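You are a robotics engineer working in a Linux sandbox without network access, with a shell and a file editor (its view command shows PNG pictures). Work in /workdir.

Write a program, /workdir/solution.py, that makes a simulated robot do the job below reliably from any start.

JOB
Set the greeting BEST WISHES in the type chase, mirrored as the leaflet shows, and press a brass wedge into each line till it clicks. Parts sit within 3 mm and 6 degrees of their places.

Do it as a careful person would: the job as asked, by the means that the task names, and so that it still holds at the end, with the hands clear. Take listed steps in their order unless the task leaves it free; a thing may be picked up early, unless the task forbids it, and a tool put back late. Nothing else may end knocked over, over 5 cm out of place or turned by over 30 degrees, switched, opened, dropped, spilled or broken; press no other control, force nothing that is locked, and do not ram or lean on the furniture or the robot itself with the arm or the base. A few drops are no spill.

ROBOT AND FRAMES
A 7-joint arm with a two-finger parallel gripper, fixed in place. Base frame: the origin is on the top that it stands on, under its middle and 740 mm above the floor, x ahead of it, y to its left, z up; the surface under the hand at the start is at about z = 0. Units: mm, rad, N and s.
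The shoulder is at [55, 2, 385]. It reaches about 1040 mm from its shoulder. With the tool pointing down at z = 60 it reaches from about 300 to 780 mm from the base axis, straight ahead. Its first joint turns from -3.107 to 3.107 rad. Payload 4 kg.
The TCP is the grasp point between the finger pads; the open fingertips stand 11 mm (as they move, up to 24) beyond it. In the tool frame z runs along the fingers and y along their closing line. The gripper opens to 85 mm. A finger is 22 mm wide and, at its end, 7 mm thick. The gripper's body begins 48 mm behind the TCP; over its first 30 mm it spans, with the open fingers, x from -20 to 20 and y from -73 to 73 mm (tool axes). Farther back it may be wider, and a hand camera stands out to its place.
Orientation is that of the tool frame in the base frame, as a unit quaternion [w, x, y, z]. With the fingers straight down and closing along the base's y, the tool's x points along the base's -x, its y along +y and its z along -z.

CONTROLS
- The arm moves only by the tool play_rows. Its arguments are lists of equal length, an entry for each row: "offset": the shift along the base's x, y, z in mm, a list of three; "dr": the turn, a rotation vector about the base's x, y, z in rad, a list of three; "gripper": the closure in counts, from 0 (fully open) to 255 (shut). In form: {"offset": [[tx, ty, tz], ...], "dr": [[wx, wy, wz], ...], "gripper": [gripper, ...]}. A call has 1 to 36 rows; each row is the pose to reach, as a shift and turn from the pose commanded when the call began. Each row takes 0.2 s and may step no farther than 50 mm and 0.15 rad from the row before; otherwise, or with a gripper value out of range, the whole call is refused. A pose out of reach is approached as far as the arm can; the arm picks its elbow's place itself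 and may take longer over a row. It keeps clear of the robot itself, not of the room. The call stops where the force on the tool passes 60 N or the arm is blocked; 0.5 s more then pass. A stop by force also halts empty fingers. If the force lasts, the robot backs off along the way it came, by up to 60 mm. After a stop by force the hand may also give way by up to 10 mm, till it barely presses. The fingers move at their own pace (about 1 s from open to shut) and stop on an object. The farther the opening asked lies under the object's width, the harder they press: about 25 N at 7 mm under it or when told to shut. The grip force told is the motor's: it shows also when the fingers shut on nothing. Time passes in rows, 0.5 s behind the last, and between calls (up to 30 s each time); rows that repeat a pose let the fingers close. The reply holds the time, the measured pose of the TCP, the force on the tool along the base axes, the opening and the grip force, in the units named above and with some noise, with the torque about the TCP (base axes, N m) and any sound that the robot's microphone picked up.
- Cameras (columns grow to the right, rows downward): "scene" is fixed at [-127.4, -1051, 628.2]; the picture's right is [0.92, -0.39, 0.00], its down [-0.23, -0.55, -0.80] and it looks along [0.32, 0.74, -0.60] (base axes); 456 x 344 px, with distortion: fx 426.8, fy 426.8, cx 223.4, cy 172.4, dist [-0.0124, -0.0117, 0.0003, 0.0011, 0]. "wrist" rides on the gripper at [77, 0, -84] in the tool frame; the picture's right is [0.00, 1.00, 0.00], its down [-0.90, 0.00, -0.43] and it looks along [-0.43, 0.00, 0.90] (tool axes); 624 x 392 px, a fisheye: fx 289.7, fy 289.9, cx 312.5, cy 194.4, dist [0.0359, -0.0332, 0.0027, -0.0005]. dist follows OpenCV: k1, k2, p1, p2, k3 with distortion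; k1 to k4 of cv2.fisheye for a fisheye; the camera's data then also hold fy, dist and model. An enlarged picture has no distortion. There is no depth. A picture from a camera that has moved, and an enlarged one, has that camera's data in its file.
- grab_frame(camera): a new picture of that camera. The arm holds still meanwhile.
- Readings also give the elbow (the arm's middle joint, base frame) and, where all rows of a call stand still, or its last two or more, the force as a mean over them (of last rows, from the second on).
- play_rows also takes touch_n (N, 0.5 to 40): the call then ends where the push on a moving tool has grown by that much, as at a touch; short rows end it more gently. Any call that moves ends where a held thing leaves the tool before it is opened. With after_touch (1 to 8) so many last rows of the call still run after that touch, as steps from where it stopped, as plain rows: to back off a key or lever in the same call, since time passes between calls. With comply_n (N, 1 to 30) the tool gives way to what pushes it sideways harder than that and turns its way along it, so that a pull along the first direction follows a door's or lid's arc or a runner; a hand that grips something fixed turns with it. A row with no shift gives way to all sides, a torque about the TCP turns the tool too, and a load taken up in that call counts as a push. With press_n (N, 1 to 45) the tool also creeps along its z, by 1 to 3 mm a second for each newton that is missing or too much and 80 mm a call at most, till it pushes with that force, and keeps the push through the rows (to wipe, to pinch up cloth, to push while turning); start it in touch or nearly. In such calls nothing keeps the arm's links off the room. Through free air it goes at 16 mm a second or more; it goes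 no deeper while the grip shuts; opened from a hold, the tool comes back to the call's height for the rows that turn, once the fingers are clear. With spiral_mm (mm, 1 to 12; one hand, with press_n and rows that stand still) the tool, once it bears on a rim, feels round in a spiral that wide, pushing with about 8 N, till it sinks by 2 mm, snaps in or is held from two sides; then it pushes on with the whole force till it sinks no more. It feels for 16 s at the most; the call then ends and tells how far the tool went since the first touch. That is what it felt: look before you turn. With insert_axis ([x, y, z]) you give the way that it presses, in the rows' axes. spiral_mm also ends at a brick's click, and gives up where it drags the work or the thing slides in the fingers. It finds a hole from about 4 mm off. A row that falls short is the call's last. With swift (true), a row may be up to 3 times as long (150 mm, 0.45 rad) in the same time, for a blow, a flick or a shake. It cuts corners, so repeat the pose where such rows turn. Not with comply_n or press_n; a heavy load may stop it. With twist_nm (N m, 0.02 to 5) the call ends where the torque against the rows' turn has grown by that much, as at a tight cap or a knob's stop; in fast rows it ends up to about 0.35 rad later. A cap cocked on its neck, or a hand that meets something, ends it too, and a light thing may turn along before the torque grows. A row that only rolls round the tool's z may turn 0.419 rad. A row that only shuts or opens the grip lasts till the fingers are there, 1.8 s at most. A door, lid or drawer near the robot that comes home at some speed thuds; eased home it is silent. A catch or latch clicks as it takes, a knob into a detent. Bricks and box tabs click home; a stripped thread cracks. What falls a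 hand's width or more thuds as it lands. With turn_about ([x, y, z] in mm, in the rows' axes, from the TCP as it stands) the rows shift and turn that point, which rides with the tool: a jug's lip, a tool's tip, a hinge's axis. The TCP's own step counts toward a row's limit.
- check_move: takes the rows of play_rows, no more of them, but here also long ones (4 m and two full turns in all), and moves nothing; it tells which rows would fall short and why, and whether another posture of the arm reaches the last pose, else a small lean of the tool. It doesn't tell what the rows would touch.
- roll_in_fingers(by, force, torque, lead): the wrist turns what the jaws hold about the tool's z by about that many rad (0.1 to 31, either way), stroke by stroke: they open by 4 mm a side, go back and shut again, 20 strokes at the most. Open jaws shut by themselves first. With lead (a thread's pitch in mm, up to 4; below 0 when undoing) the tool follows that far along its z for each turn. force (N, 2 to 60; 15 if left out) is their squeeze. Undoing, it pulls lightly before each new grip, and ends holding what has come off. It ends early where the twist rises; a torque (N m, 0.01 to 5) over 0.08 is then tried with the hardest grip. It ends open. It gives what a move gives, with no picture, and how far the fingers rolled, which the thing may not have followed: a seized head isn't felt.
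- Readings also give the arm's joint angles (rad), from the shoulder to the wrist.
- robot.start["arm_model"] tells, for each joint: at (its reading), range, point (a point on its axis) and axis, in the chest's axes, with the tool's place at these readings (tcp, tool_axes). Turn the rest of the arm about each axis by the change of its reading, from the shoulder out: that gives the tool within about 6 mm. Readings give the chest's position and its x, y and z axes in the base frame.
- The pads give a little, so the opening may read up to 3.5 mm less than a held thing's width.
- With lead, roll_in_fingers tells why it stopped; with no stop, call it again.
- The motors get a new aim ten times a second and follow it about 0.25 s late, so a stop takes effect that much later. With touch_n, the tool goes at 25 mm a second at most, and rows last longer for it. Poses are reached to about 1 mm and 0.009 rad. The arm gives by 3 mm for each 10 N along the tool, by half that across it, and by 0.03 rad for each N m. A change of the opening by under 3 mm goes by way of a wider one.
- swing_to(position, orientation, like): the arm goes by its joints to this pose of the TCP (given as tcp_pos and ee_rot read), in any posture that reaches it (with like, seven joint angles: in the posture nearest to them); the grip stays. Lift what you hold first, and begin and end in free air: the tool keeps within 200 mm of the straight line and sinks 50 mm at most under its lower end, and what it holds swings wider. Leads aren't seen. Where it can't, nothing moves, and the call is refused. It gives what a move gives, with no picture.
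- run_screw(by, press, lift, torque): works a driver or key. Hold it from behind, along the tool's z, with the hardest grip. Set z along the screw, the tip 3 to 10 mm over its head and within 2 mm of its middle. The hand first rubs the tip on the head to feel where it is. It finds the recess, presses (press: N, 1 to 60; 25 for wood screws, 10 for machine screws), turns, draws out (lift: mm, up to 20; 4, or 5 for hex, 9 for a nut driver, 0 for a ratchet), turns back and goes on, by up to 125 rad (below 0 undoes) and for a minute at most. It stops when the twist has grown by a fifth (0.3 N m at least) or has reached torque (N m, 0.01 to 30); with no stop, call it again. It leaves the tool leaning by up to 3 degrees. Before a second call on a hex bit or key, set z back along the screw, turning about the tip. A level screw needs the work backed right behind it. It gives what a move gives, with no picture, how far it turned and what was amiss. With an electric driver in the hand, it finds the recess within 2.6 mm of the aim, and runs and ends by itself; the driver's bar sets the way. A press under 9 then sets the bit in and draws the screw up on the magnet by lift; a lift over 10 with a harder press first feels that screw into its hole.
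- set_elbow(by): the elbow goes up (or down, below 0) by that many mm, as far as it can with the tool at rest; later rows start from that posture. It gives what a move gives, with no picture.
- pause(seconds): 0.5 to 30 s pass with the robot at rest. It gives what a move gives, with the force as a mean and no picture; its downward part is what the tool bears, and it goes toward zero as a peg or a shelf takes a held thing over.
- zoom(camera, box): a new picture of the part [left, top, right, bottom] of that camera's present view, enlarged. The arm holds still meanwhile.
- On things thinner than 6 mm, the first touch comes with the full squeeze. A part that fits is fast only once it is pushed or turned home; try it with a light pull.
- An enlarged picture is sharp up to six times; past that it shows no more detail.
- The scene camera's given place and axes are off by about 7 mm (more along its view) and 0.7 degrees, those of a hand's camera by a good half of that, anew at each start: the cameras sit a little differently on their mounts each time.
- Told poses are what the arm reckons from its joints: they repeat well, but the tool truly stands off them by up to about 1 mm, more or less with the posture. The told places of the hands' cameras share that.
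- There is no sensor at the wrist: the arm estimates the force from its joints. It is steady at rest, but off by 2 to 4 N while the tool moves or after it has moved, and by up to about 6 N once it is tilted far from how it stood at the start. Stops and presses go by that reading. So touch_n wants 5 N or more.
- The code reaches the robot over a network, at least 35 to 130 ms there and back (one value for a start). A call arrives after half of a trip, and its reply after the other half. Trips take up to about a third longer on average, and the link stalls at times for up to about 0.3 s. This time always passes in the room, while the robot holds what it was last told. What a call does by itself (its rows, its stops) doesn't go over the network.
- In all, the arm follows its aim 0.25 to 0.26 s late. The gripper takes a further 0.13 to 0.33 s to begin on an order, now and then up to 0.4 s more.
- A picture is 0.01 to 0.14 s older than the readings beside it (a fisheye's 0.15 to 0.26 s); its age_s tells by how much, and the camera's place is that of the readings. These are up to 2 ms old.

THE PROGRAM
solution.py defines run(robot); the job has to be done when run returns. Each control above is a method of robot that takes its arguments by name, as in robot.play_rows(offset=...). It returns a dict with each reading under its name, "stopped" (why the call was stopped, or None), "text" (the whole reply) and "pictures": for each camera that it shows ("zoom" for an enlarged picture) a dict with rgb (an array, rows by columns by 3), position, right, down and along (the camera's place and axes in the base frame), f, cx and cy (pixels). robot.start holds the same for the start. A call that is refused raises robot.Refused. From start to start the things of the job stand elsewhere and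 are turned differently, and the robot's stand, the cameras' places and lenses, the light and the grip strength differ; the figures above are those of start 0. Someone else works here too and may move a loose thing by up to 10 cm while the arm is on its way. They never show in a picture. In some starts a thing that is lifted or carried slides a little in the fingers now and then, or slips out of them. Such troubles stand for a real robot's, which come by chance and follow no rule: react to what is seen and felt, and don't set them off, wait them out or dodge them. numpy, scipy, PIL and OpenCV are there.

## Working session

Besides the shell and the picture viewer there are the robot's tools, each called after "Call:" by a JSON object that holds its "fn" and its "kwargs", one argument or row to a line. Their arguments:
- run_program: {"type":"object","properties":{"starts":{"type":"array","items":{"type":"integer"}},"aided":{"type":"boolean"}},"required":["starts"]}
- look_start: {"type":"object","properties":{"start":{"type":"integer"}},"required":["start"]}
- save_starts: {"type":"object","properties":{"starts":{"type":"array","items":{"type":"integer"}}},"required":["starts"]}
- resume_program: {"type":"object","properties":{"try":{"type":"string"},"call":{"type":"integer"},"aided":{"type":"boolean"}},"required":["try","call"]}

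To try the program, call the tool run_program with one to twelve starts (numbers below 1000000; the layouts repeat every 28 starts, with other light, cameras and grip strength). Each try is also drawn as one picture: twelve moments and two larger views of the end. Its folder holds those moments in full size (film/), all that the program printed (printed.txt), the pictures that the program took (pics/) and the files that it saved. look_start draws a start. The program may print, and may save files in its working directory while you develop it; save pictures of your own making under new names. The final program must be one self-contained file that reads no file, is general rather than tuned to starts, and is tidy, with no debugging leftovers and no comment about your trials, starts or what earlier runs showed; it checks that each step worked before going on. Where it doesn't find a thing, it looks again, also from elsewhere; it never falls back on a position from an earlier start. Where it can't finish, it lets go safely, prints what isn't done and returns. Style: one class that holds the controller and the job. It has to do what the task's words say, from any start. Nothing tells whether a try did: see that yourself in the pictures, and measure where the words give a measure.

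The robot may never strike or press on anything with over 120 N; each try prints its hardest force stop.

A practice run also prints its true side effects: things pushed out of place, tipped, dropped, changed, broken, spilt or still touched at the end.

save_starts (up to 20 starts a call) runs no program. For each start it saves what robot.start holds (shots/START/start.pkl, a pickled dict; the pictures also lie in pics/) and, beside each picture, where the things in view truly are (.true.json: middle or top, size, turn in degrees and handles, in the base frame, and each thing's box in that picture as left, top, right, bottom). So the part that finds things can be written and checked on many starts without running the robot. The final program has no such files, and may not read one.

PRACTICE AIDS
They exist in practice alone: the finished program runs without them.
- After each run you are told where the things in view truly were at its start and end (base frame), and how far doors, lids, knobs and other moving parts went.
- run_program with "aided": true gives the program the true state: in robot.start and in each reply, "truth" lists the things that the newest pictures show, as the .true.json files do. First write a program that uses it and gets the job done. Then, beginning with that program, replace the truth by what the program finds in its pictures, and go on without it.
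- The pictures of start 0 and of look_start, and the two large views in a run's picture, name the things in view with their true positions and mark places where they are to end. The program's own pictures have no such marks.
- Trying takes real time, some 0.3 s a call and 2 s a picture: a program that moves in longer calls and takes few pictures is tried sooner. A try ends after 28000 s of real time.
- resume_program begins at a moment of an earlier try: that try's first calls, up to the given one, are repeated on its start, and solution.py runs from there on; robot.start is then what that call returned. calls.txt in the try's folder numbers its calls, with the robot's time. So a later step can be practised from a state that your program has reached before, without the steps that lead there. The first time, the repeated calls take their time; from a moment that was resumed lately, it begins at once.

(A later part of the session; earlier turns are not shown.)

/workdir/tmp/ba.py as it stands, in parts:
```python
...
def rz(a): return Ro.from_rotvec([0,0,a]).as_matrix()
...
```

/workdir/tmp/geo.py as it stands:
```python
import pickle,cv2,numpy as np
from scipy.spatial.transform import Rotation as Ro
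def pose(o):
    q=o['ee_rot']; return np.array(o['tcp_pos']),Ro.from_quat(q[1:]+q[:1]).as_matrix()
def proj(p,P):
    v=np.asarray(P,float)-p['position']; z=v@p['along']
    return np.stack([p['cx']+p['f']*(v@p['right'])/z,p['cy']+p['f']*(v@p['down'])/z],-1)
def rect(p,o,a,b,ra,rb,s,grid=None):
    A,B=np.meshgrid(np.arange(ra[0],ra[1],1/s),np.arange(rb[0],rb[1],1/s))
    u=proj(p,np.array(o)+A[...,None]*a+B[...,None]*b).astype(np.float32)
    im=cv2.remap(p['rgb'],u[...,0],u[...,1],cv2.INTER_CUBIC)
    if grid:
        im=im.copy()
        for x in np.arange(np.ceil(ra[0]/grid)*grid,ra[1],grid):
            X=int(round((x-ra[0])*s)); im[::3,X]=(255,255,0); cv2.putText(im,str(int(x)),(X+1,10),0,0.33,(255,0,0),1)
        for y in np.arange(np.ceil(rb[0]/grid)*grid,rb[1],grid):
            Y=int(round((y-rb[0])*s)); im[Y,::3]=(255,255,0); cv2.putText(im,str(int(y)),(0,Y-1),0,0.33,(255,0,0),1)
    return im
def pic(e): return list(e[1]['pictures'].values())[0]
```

View /workdir/tmp/c.png

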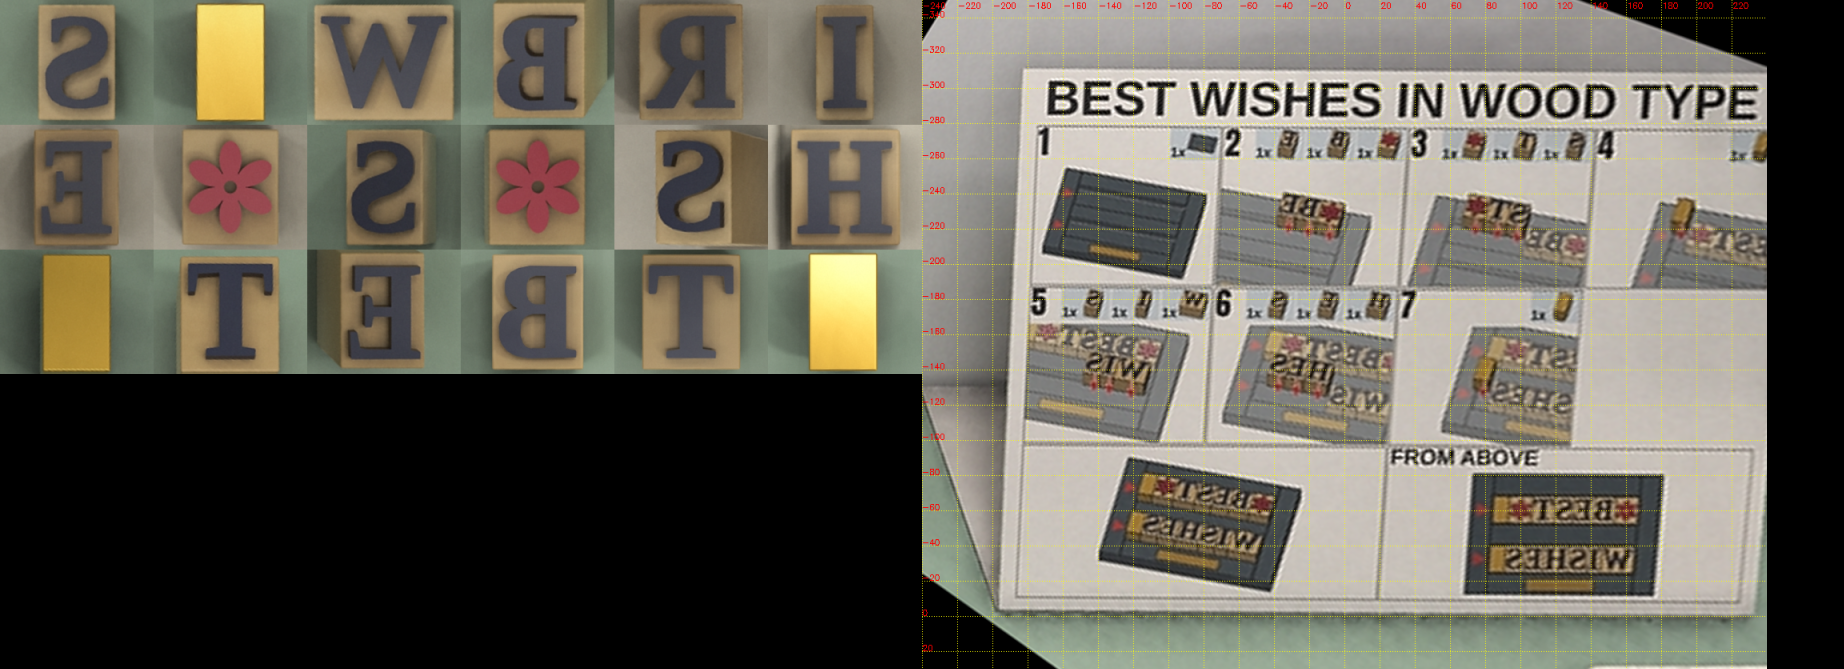

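```bash
cd /workdir/tmp; cat > g2.py <<'E'
from ba import *
import json
out=pickle.load(open('glyphs.pkl','rb'))
# A from the tray picture is added later
res={}; ims=[]
for k in 'swbriehtf':
    im=min(out[k],key=lambda t:t[0])[1].astype(np.float32)
    ch=im[...,1] if k=='f' else im[...,0]-0.6*im[...,2]
    ch=cv2.GaussianBlur(ch,(0,0),0.7)
    w={'s':16,'w':29,'b':19,'r':21.5,'i':12,'e':17.5,'f':20,'h':22.5,'t':20.5}[k]
    inner=np.zeros(ch.shape,bool); inner[130-108:130+108,160-int(w*5-7):160+int(w*5-7)]=1
    lo,hi=np.percentile(ch[inner],[15,85]); thr=lo+0.36*(hi-lo)
    if k=='f': thr=lo+0.25*(hi-lo); ch2=np.log(im[...,1]/im[...,0]); ch=cv2.GaussianBlur(ch2,(0,0),0.7); lo,hi=np.percentile(ch[inner],[15,85]); thr=(lo+hi)/2
    big=cv2.resize(np.where(inner,ch,hi),None,fx=4,fy=4,interpolation=cv2.INTER_LINEAR)
    cs,_=cv2.findContours((big<thr).astype(np.uint8),cv2.RETR_CCOMP,cv2.CHAIN_APPROX_NONE)
    polys=[]
    vis=im.astype(np.uint8).copy()
    for c in cs:
        if abs(cv2.contourArea(c))<1500: continue
        a=cv2.approxPolyDP(c,5.5,True)[:,0].astype(float); cv2.polylines(vis,[(a*4).astype(np.int32)],True,(255,255,0),1,cv2.LINE_AA,4)
        P=np.stack([(a[:,0]+.5)/40-16,13-(a[:,1]+.5)/40],1); polys.append(P)
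    allp=np.vstack(polys); print(k,[len(p) for p in polys],allp.min(0).round(2),allp.max(0).round(2))
    res[k]=polys; ims.append(vis)
pickle.dump(res,open('polys.pkl','wb'))
ims.append(ims[0]*0)
top=np.vstack([np.hstack(ims[:5]),np.hstack(ims[5:])])
p=json.load(open('/workdir/runs/004_start1/pics/001_zoom.json')); p={k:np.array(v) for k,v in p.items()}; p['rgb']=cv2.imread('/workdir/runs/004_start1/pics/001_zoom.png')[...,::-1].copy()
U=np.array([[66,142],[223,407],[489,223]])/1.2-0.1
def cor(y):
    eu=np.array([np.cos(y[2]),np.sin(y[2]),0]); ev=np.array([-np.sin(y[2]),np.cos(y[2]),0]); up=ev*np.sin(y[3])+[0,0,np.cos(y[3])]; o=np.array([y[0],y[1],0])
    return np.array([o-210*eu+up*265/np.cos(y[3]),o-210*eu,o+210*eu]),o,eu,up
r=least_squares(lambda y:(proj(p,cor(y)[0])-U).ravel(),[640,0,np.radians(-136),0.5]); print(r.x[:2],np.degrees(r.x[2:]),r.fun.round(1))
_,o,eu,up=cor(r.x); im=rect(p,o,eu,-up,(-230,230),(-320,20),1.6,20)
# stand
st=[]
for s in (0,11):
    d=pickle.load(open(f'/workdir/shots/{s}/start.pkl','rb')); q=d['pictures']['scene']; v=cv2.resize(q['rgb'],None,fx=2.5,fy=2.5,interpolation=cv2.INTER_CUBIC)
    for z,col in ((60,(255,0,0)),(90,(255,255,0))):
        c=proj(q,[[-150,-100,z],[120,-100,z],[120,100,z],[-150,100,z]]); cv2.polylines(v,[(c*2.5).astype(np.int32)],True,col,1)
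    st.append(v[:544,:432])
cv2.imwrite('a.png',np.vstack([top,np.hstack([im]+st)])[...,::-1])
E
python3 g2.py
```

```text
s [45] [-6.51 -9.61] [6.66 9.56]
w [42] [-13.11  -9.59] [13.04  9.66]
b [25, 13, 12] [-8.09 -9.66] [7.99 9.59]
r [34, 13] [-9.29 -9.59] [9.24 9.71]
i [19] [-4.46 -9.56] [4.49 9.51]
e [44] [-7.39 -9.86] [7.16 9.44]
h [46] [-9.76 -9.79] [9.76 9.44]
t [33] [-8.89 -9.56] [8.81 9.84]
f [50, 8] [-8.59 -9.59] [8.54 9.61]
[628.84897548  -9.43487967] [-136.76377361   30.49761282] [ 0.4 -0.6  0.4  0.  -1.   1.2]
```

View /workdir/tmp/a.png

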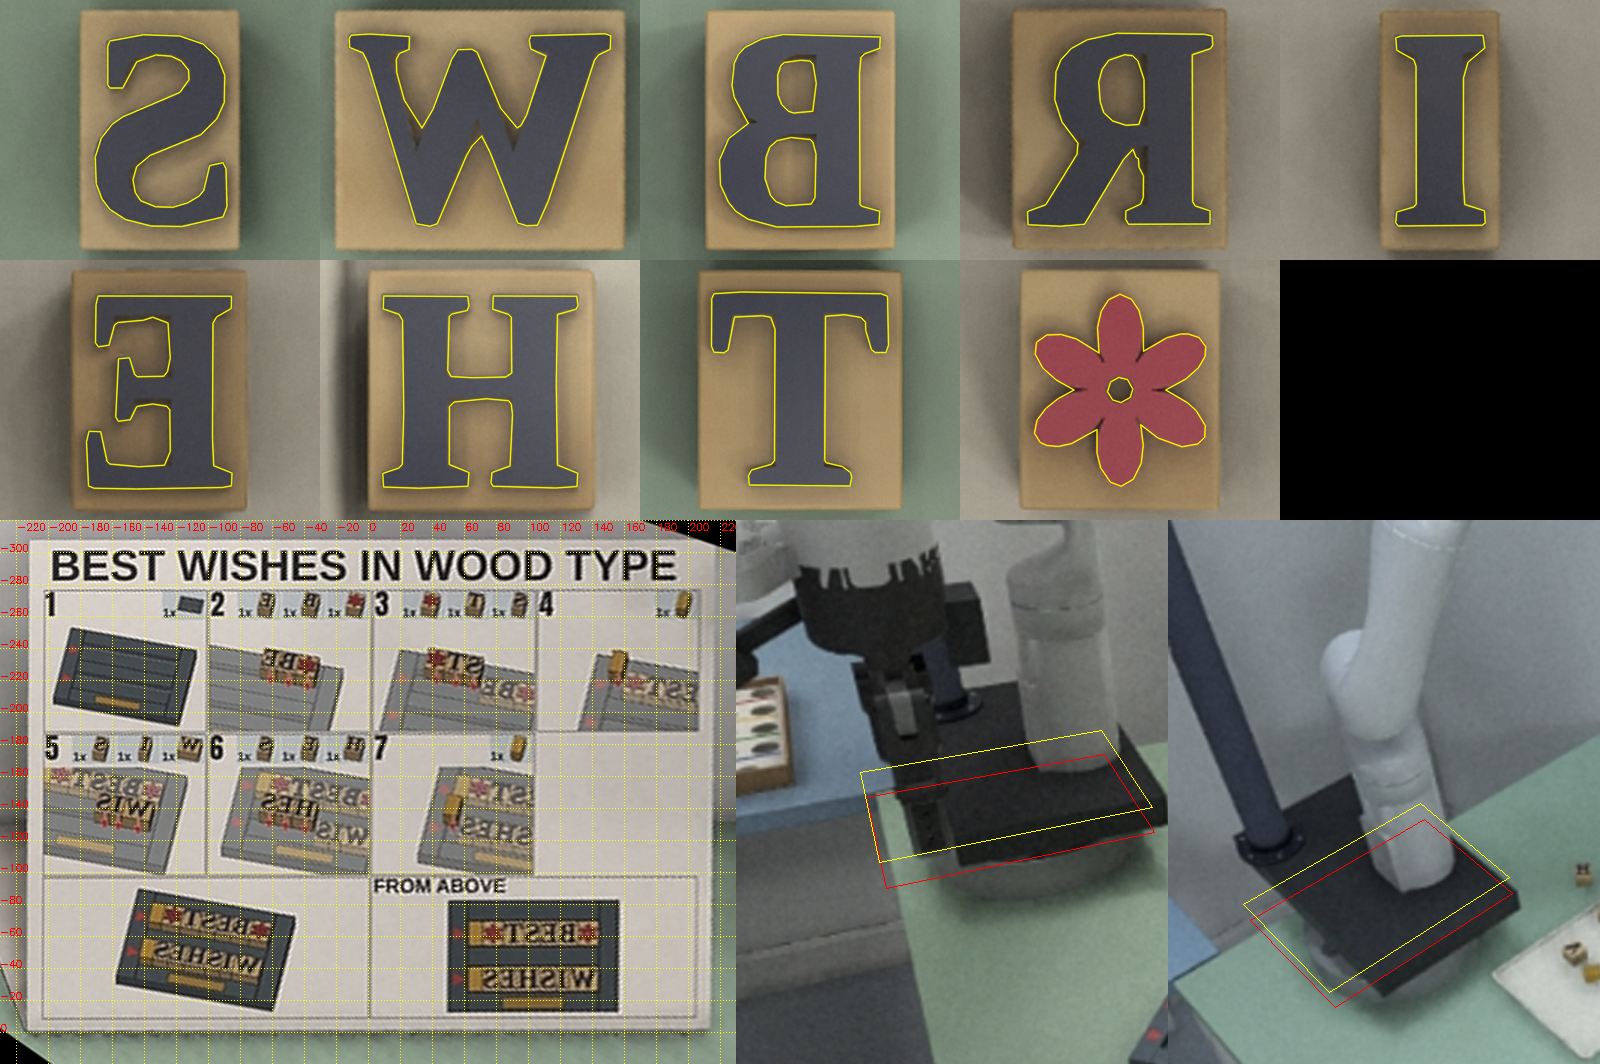

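```bash
cd /workdir/tmp; cat > g3.py <<'E'
from ba import *
import json
def ld(f):
    p=json.load(open(f+'.json')); p={k:np.array(v) for k,v in p.items()}; p['rgb']=cv2.imread(f+'.png')[...,::-1].copy(); return p
import glob
z24=ld(sorted(glob.glob('/workdir/runs/006_start24/pics/*zoom.json'))[0][:-5])
S={s:pickle.load(open(f'/workdir/shots/{s}/start.pkl','rb'))['pictures']['scene'] for s in (0,11,14,8,18,16)}
obs=[(z24,(0,0,1),(94/.8,157/.8)),(z24,(1,0,1),(234/.8,176/.8)),(z24,(1,1,1),(303/.8,51/.8)),(z24,(1,0,0),(234/.8,197/.8)),(S[11],(1,0,1),(140,148)),(S[11],(0,0,1),(86.8,182)),(S[14],(0,0,1),(937-912,512-344)),(S[14],(1,0,1),(1091-912,507-344)),(S[14],(0,0,0),(937-912,529-344))]
f=lambda y,i:[y[i[0]],y[2+i[1]],y[4+i[2]]]
r=least_squares(lambda y:np.concatenate([proj(p,f(y,i))-u for p,i,u in obs]),[-100,110,-150,150,70,100]); print(r.x.round(),r.fun.round())
y=r.x; ims=[]
for p,sc in ((z24,1),(S[14],1),(S[8],1),(S[18],1)):
    v=p['rgb'].copy()
    for k in (0,1): cv2.polylines(v,[(proj(p,[f(y,i+(k,)) for i in ((0,0),(1,0),(1,1),(0,1))])*16).astype(np.int32)],True,(255,255,0),1,cv2.LINE_AA,4)
    a=np.linspace(0,6.28,40); cv2.polylines(v,[(proj(p,np.c_[105*np.cos(a),105*np.sin(a),0*a])*16).astype(np.int32)],True,(255,0,0),1,cv2.LINE_AA,4)
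    ims.append(v[:344,:400])
top=np.hstack(ims)
# wedge end face, run 5
M=pickle.load(open('/workdir/runs/005_start1/log.pkl','rb')); p=list(M[-1][1]['pictures'].values())[0]
rgb=p['rgb']; cv2.imwrite('w.png',rgb[...,::-1])
U=np.array([[1545,951],[1637,959],[1669,848],[1572,840]])-[1124,562]; U=U/0.9
def cor(y): 
    R=rz(y[2]); return np.array([[-7,-12,21],[7,-12,21],[7,12,21],[-7,12,21]])@R.T+[y[0],y[1],y[3]],R
best=min((least_squares(lambda y:(proj(p,cor(y)[0])-u).ravel(),[589,60,a,0]) for a in (1.85,5.0) for u in (U,U[[1,0,3,2]])),key=lambda r:r.cost); y=best.x; print(y,best.fun.round(1))
R=cor(y)[1]; w=rect(p,np.array([y[0],y[1],y[3]])+R[:,1]*12,R[:,0],np.array([0,0,-1.]),(-12,12),(-24,4),14,2)
L=pickle.load(open('/workdir/runs/007_start23/log.pkl','rb'))
print(w.shape); bot=np.zeros((w.shape[0],1600,3),np.uint8); bot[:,:w.shape[1]]=w
x=np.load('cal23.npy'); p=pic(L[7]); 
cv2.imwrite('a.png',np.vstack([top,bot])[...,::-1])
E
python3 g3.py
```

```text
[-135.  115.  -87.  258.   47.   75.] [-21.  -5.   4.   3.   3.   2.   6.  -5.  -6.  -3. -19.   5.  26.  10.
 -24.   0.  27.   4.]
[590.42260681  64.47338839   1.84358132  -5.70221929] [ 0.  -0.4  0.  -0.7  1.1  0.8 -1.1  0.2]
(392, 336, 3)
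```

View /workdir/tmp/a.png

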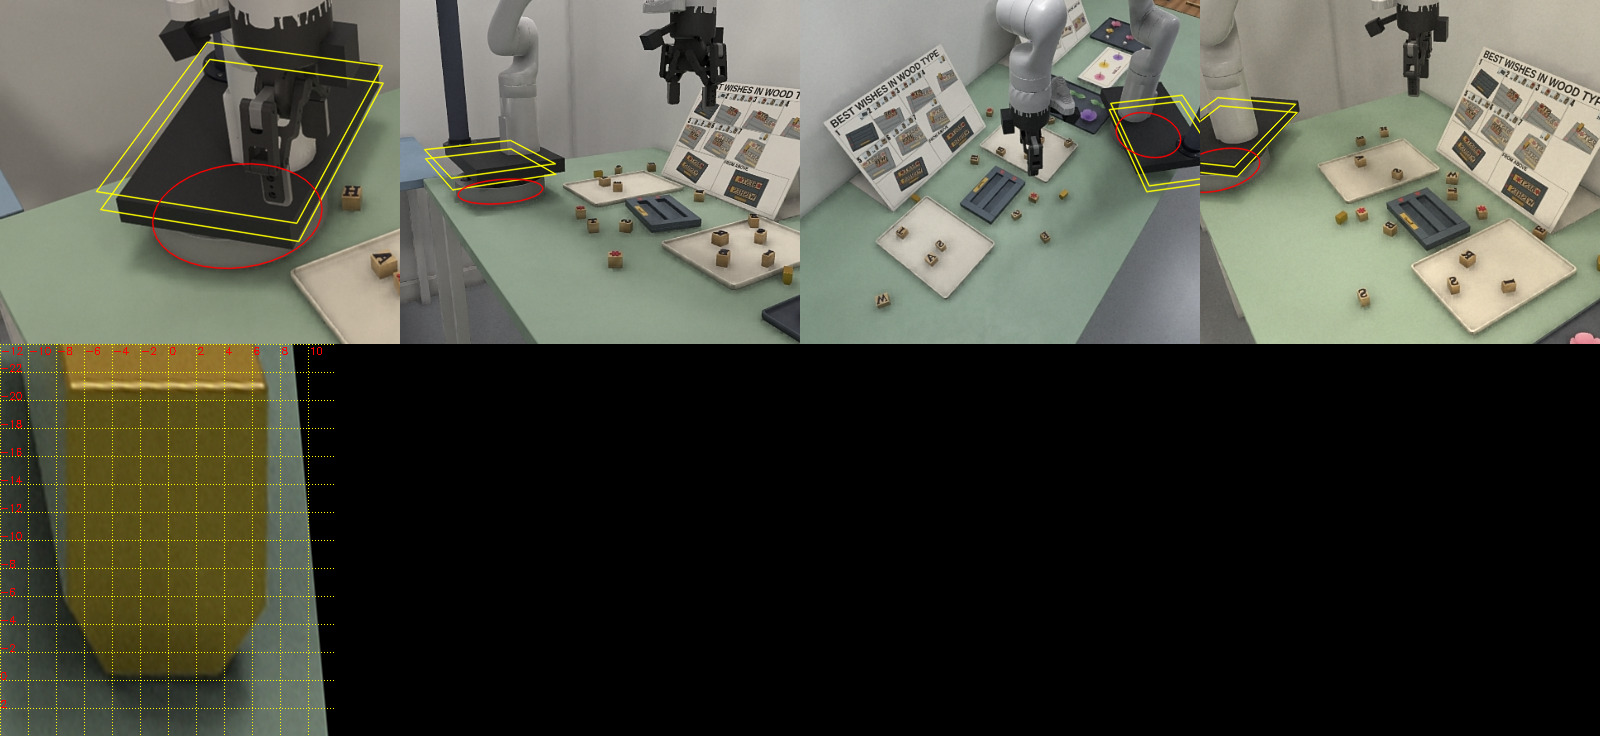

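```bash
cd /workdir/tmp; cat > g4.py <<'E'
from ba import *
import json,glob
def ld(f):
    p=json.load(open(f+'.json')); p={k:np.array(v) for k,v in p.items()}; p['rgb']=cv2.imread(f+'.png')[...,::-1].copy(); return p
z24=ld(sorted(glob.glob('/workdir/runs/006_start24/pics/*zoom.json'))[0][:-5])
S={s:pickle.load(open(f'/workdir/shots/{s}/start.pkl','rb'))['pictures']['scene'] for s in range(28)}
obs=[(z24,(0,0,1),(94/.8,157/.8)),(z24,(1,0,1),(234/.8,176/.8)),(z24,(1,1,1),(303/.8,51/.8)),(z24,(1,0,0),(234/.8,197/.8)),(S[11],(1,0,1),(140,148)),(S[11],(0,0,1),(86.8,182))]
f=lambda y,i:[y[i[0]],y[2+i[1]],y[4+i[2]]]
r=least_squares(lambda y:np.concatenate([proj(p,f(y,i))-u for p,i,u in obs]),[-100,110,-150,150,70,100]); print(r.x.round(),r.fun.round())
y=np.array([-105,115,-115,260,45,80.]); ims=[]
for p in [S[s] for s in (14,8,13,16,10,19,26,4,12,17)]:
    v=cv2.resize(p['rgb'],None,fx=1.7,fy=1.7); v=(255*(v/255)**.7).astype(np.uint8)
    for k in (1,): cv2.polylines(v,[(proj(p,[f(y,i+(k,)) for i in ((0,0),(1,0),(1,1),(0,1))])*16*1.7).astype(np.int32)],True,(255,255,0),1,cv2.LINE_AA,4)
    c=proj(p,[0,30,80])*1.7; v=cv2.getRectSubPix(v,(320,260),tuple(map(float,c))); ims.append(v)
cv2.imwrite('a.png',np.vstack([np.hstack(ims[:5]),np.hstack(ims[5:])])[...,::-1])
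E
python3 g4.py
```

```text
[ -89.  121. -117.  226.   65.   98.] [ 0. -0. -2.  3. -0. -0.  1. -0. -0. -4. -2. -3.]
```

View /workdir/tmp/a.png

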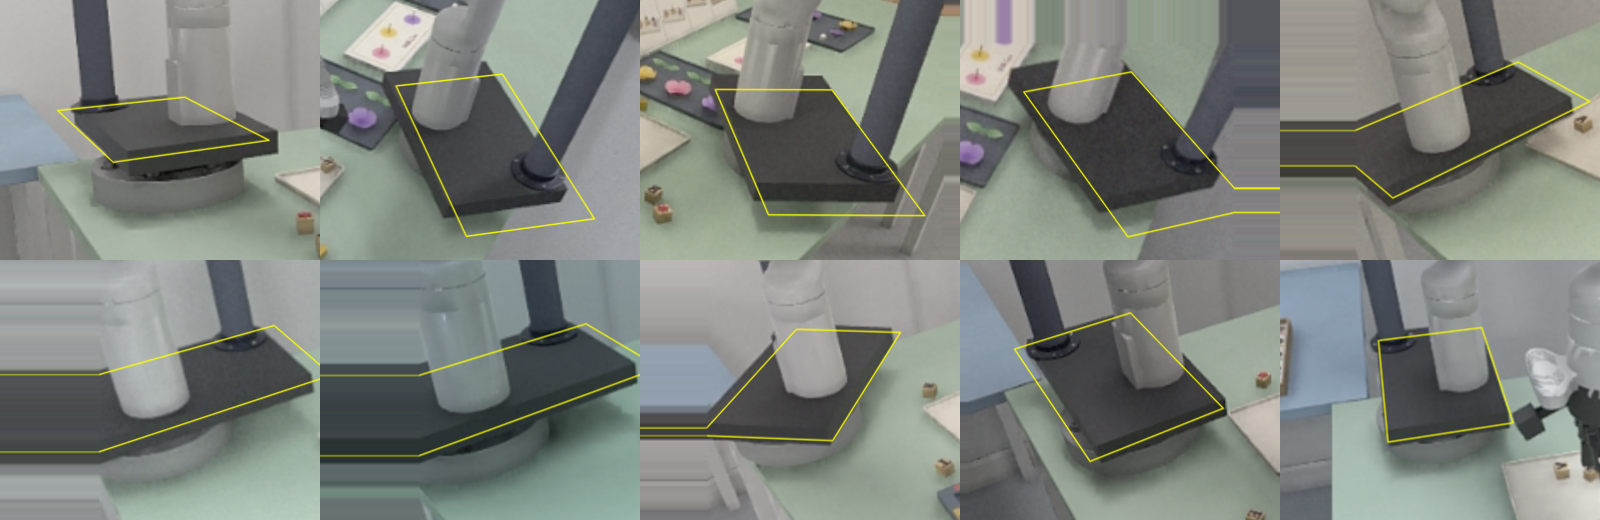

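```bash
cd /workdir; df -h . | tail -1; mkdir -p src
cat > tmp/lf.py <<'E'
import pickle,cv2,numpy as np,json,time
DARK=[[(-186,252),(-107,239),(-118,191),(-197,206)],[(-144,89),(-46,73),(-58,13),(-158,31)],[(50,82),(157,82),(157,13),(50,13)]]
GREY=[(-198,281,193,302),(-100,189,-20,236),(12,189,105,235),(135,189,206,232),(-203,102,-120,163),(-85,102,0,163),(35,99,103,164)]
def proj(p,P):
    v=P-p['position']; z=np.maximum(v@p['along'],1)
    return np.stack([p['cx']+p['f']*(v@p['right'])/z,p['cy']+p['f']*(v@p['down'])/z],-1)
def find(p):
    T=np.full((306,420),1,np.float32)
    for a,b,c,d in GREY: T[b:d,a+210:c+210]=0.55
    for q in DARK: cv2.fillConvexPoly(T,np.array(q)+[210,0],0.2)
    T=cv2.resize(T,(42,30),interpolation=cv2.INTER_AREA)
    g=cv2.GaussianBlur(p['rgb'][...,2].astype(np.float32),(0,0),1.3); best=(-1,)
    s=(np.arange(30)+.5)*10.2; u=np.arange(-1000,1001,10.)
    for yaw in np.radians(np.arange(0,360,3.)):
        a=np.array([np.cos(yaw),np.sin(yaw),0]); b=np.array([-a[1],a[0],0]); up=b*.5+[0,0,.866]
        for d in np.arange(200,900,12.):
            if (p['position']-b*d)@(-b*.866+[0,0,.5])<100: continue
            U=proj(p,b*d+u[None,:,None]*a+s[:,None,None]*up).astype(np.float32)
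            r=cv2.matchTemplate(cv2.remap(g,U[...,0],U[...,1],cv2.INTER_LINEAR,borderValue=float(g.mean())),T,cv2.TM_CCOEFF_NORMED)[0]
            k=r.argmax()
            if r[k]>best[0]: best=(r[k],b*d+a*(u[k]+205),yaw)
    return best
out={};A=[]
for s in range(28):
    d=pickle.load(open(f'/workdir/shots/{s}/start.pkl','rb')); t0=time.time(); sc,o,yaw=find(d['pictures']['scene'])
    T={}
    for c in('scene','wrist'):
        for t in json.load(open(f'/workdir/shots/{s}/pics/000_{c}.true.json'))['things']: T[(t['name'],tuple(t['centre']))]=t
    a=np.array([np.cos(yaw),np.sin(yaw),0]); b=np.array([-a[1],a[0],0])
    lt=[t for t in T.values() if 'leaflet' in t['name']]
    B=np.array([t['centre'] for t in T.values() if 'block' in t['name'] or 'wedge' in t['name']])-o; ch=[np.array(t['centre'])-o for t in T.values() if 'chase' in t['name']][0]
    A.append(np.c_[B@a,B@b]); out[s]=(o,yaw,list(T.values()))
    print(s,round(float(sc),2),o[:2].round(),round(np.degrees(yaw)),'base',(-o@a).round(),(-o@b).round(),'chase',(ch@a).round(),(ch@b).round(),[(((t['centre']-o)@a).round().item(),((t['centre']-o)@b).round().item(),t['yaw']) for t in lt],round(time.time()-t0,1))
pickle.dump(out,open('/workdir/tmp/layouts.pkl','wb'))
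A=np.vstack(A); print(A.min(0),A.max(0))
im=np.full((700,1200,3),255,np.uint8)
for p in A: cv2.circle(im,(int(600+p[0]),int(220-p[1])),3,(0,0,200),-1)
cv2.rectangle(im,(390,220),(810,67),(0,0,0),1); cv2.imwrite('/workdir/tmp/a.png',cv2.resize(im,None,fx=.7,fy=.7,interpolation=cv2.INTER_AREA))
E
python3 tmp/lf.py
```

```text
/dev/vda        252G  1.6G   80G   2% /
0 0.86 [ 469. -380.] 267 base -355.0 -488.0 chase 48.0 -369.0 [] 1.4
1 0.88 [632.  -7.] 222 base 465.0 -428.0 chase -49.0 -247.0 [(-17.0, 95.0, -136.0)] 1.5
2 0.62 [ 390. -276.] 267 base -255.0 -404.0 chase 155.0 -209.0 [(27.0, 93.0, -93.0)] 1.4
3 0.79 [ 502. -479.] 273 base -505.0 -476.0 chase -6.0 -197.0 [(7.0, 82.0, -88.0)] 1.5
4 0.87 [618.  79.] 312 base -355.0 -512.0 chase 61.0 -358.0 [] 1.5
5 0.86 [681.   9.] 315 base -475.0 -488.0 chase -22.0 -232.0 [(-1.0, 90.0, -45.0)] 1.6
6 0.65 [529. -62.] 318 base -435.0 -308.0 chase 43.0 -167.0 [] 1.5
7 0.86 [ 440. -475.] 270 base -475.0 -440.0 chase -29.0 -340.0 [(-15.0, 102.0, -90.0)] 1.6
8 0.82 [677.  37.] 225 base 505.0 -452.0 chase 14.0 -202.0 [] 1.6
9 0.84 [610.  80.] 315 base -375.0 -488.0 chase -36.0 -290.0 [] 1.5
10 0.87 [345. 500.] 0 base -345.0 -500.0 chase 12.0 -194.0 [] 1.4
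11 0.87 [ 321. -452.] 267 base -435.0 -344.0 chase 18.0 -93.0 [(-4.0, 114.0, -93.0)] 1.6
12 0.77 [ 432. -388.] 267 base -365.0 -452.0 chase -17.0 -229.0 [] 1.5
13 0.72 [599. -40.] 225 base 395.0 -452.0 chase 17.0 -159.0 [] 1.4
14 0.78 [ 424. -308.] 267 base -285.0 -440.0 chase 58.0 -177.0 [] 1.3
15 0.85 [ 512. -455.] 270 base -455.0 -512.0 chase 9.0 -210.0 [] 1.4
16 0.84 [756.  93.] 228 base 575.0 -500.0 chase -16.0 -206.0 [] 1.5
17 0.86 [ 381. -476.] 273 base -495.0 -356.0 chase -55.0 -284.0 [] 1.5
18 0.89 [692.  49.] 315 base -455.0 -524.0 chase 27.0 -215.0 [(5.0, 68.0, -45.0)] 1.4
19 0.84 [411. 491.] 357 base -385.0 -512.0 chase 51.0 -260.0 [] 1.4
20 0.88 [ 512. -335.] 270 base -335.0 -512.0 chase 21.0 -154.0 [] 1.4
21 0.85 [ 500. -425.] 270 base -425.0 -500.0 chase 35.0 -192.0 [] 1.2
22 0.82 [ 452. -355.] 270 base -355.0 -452.0 chase 23.0 -218.0 [(5.0, 90.0, -90.0)] 1.5
23 0.71 [ 461. -290.] 267 base -265.0 -476.0 chase -10.0 -195.0 [] 1.4
24 0.86 [517. -98.] 315 base -435.0 -296.0 chase 43.0 -197.0 [] 1.4
25 0.83 [ 524. -435.] 270 base -435.0 -524.0 chase 16.0 -217.0 [] 1.5
26 0.87 [465. 500.] 0 base -465.0 -500.0 chase -2.0 -216.0 [] 1.3
27 0.73 [ 452. -425.] 270 base -425.0 -452.0 chase 58.0 -229.0 [(20.0, 81.0, -90.0)] 1.6
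[-404.         -498.52076726] [490.02009659 124.93283964]
```

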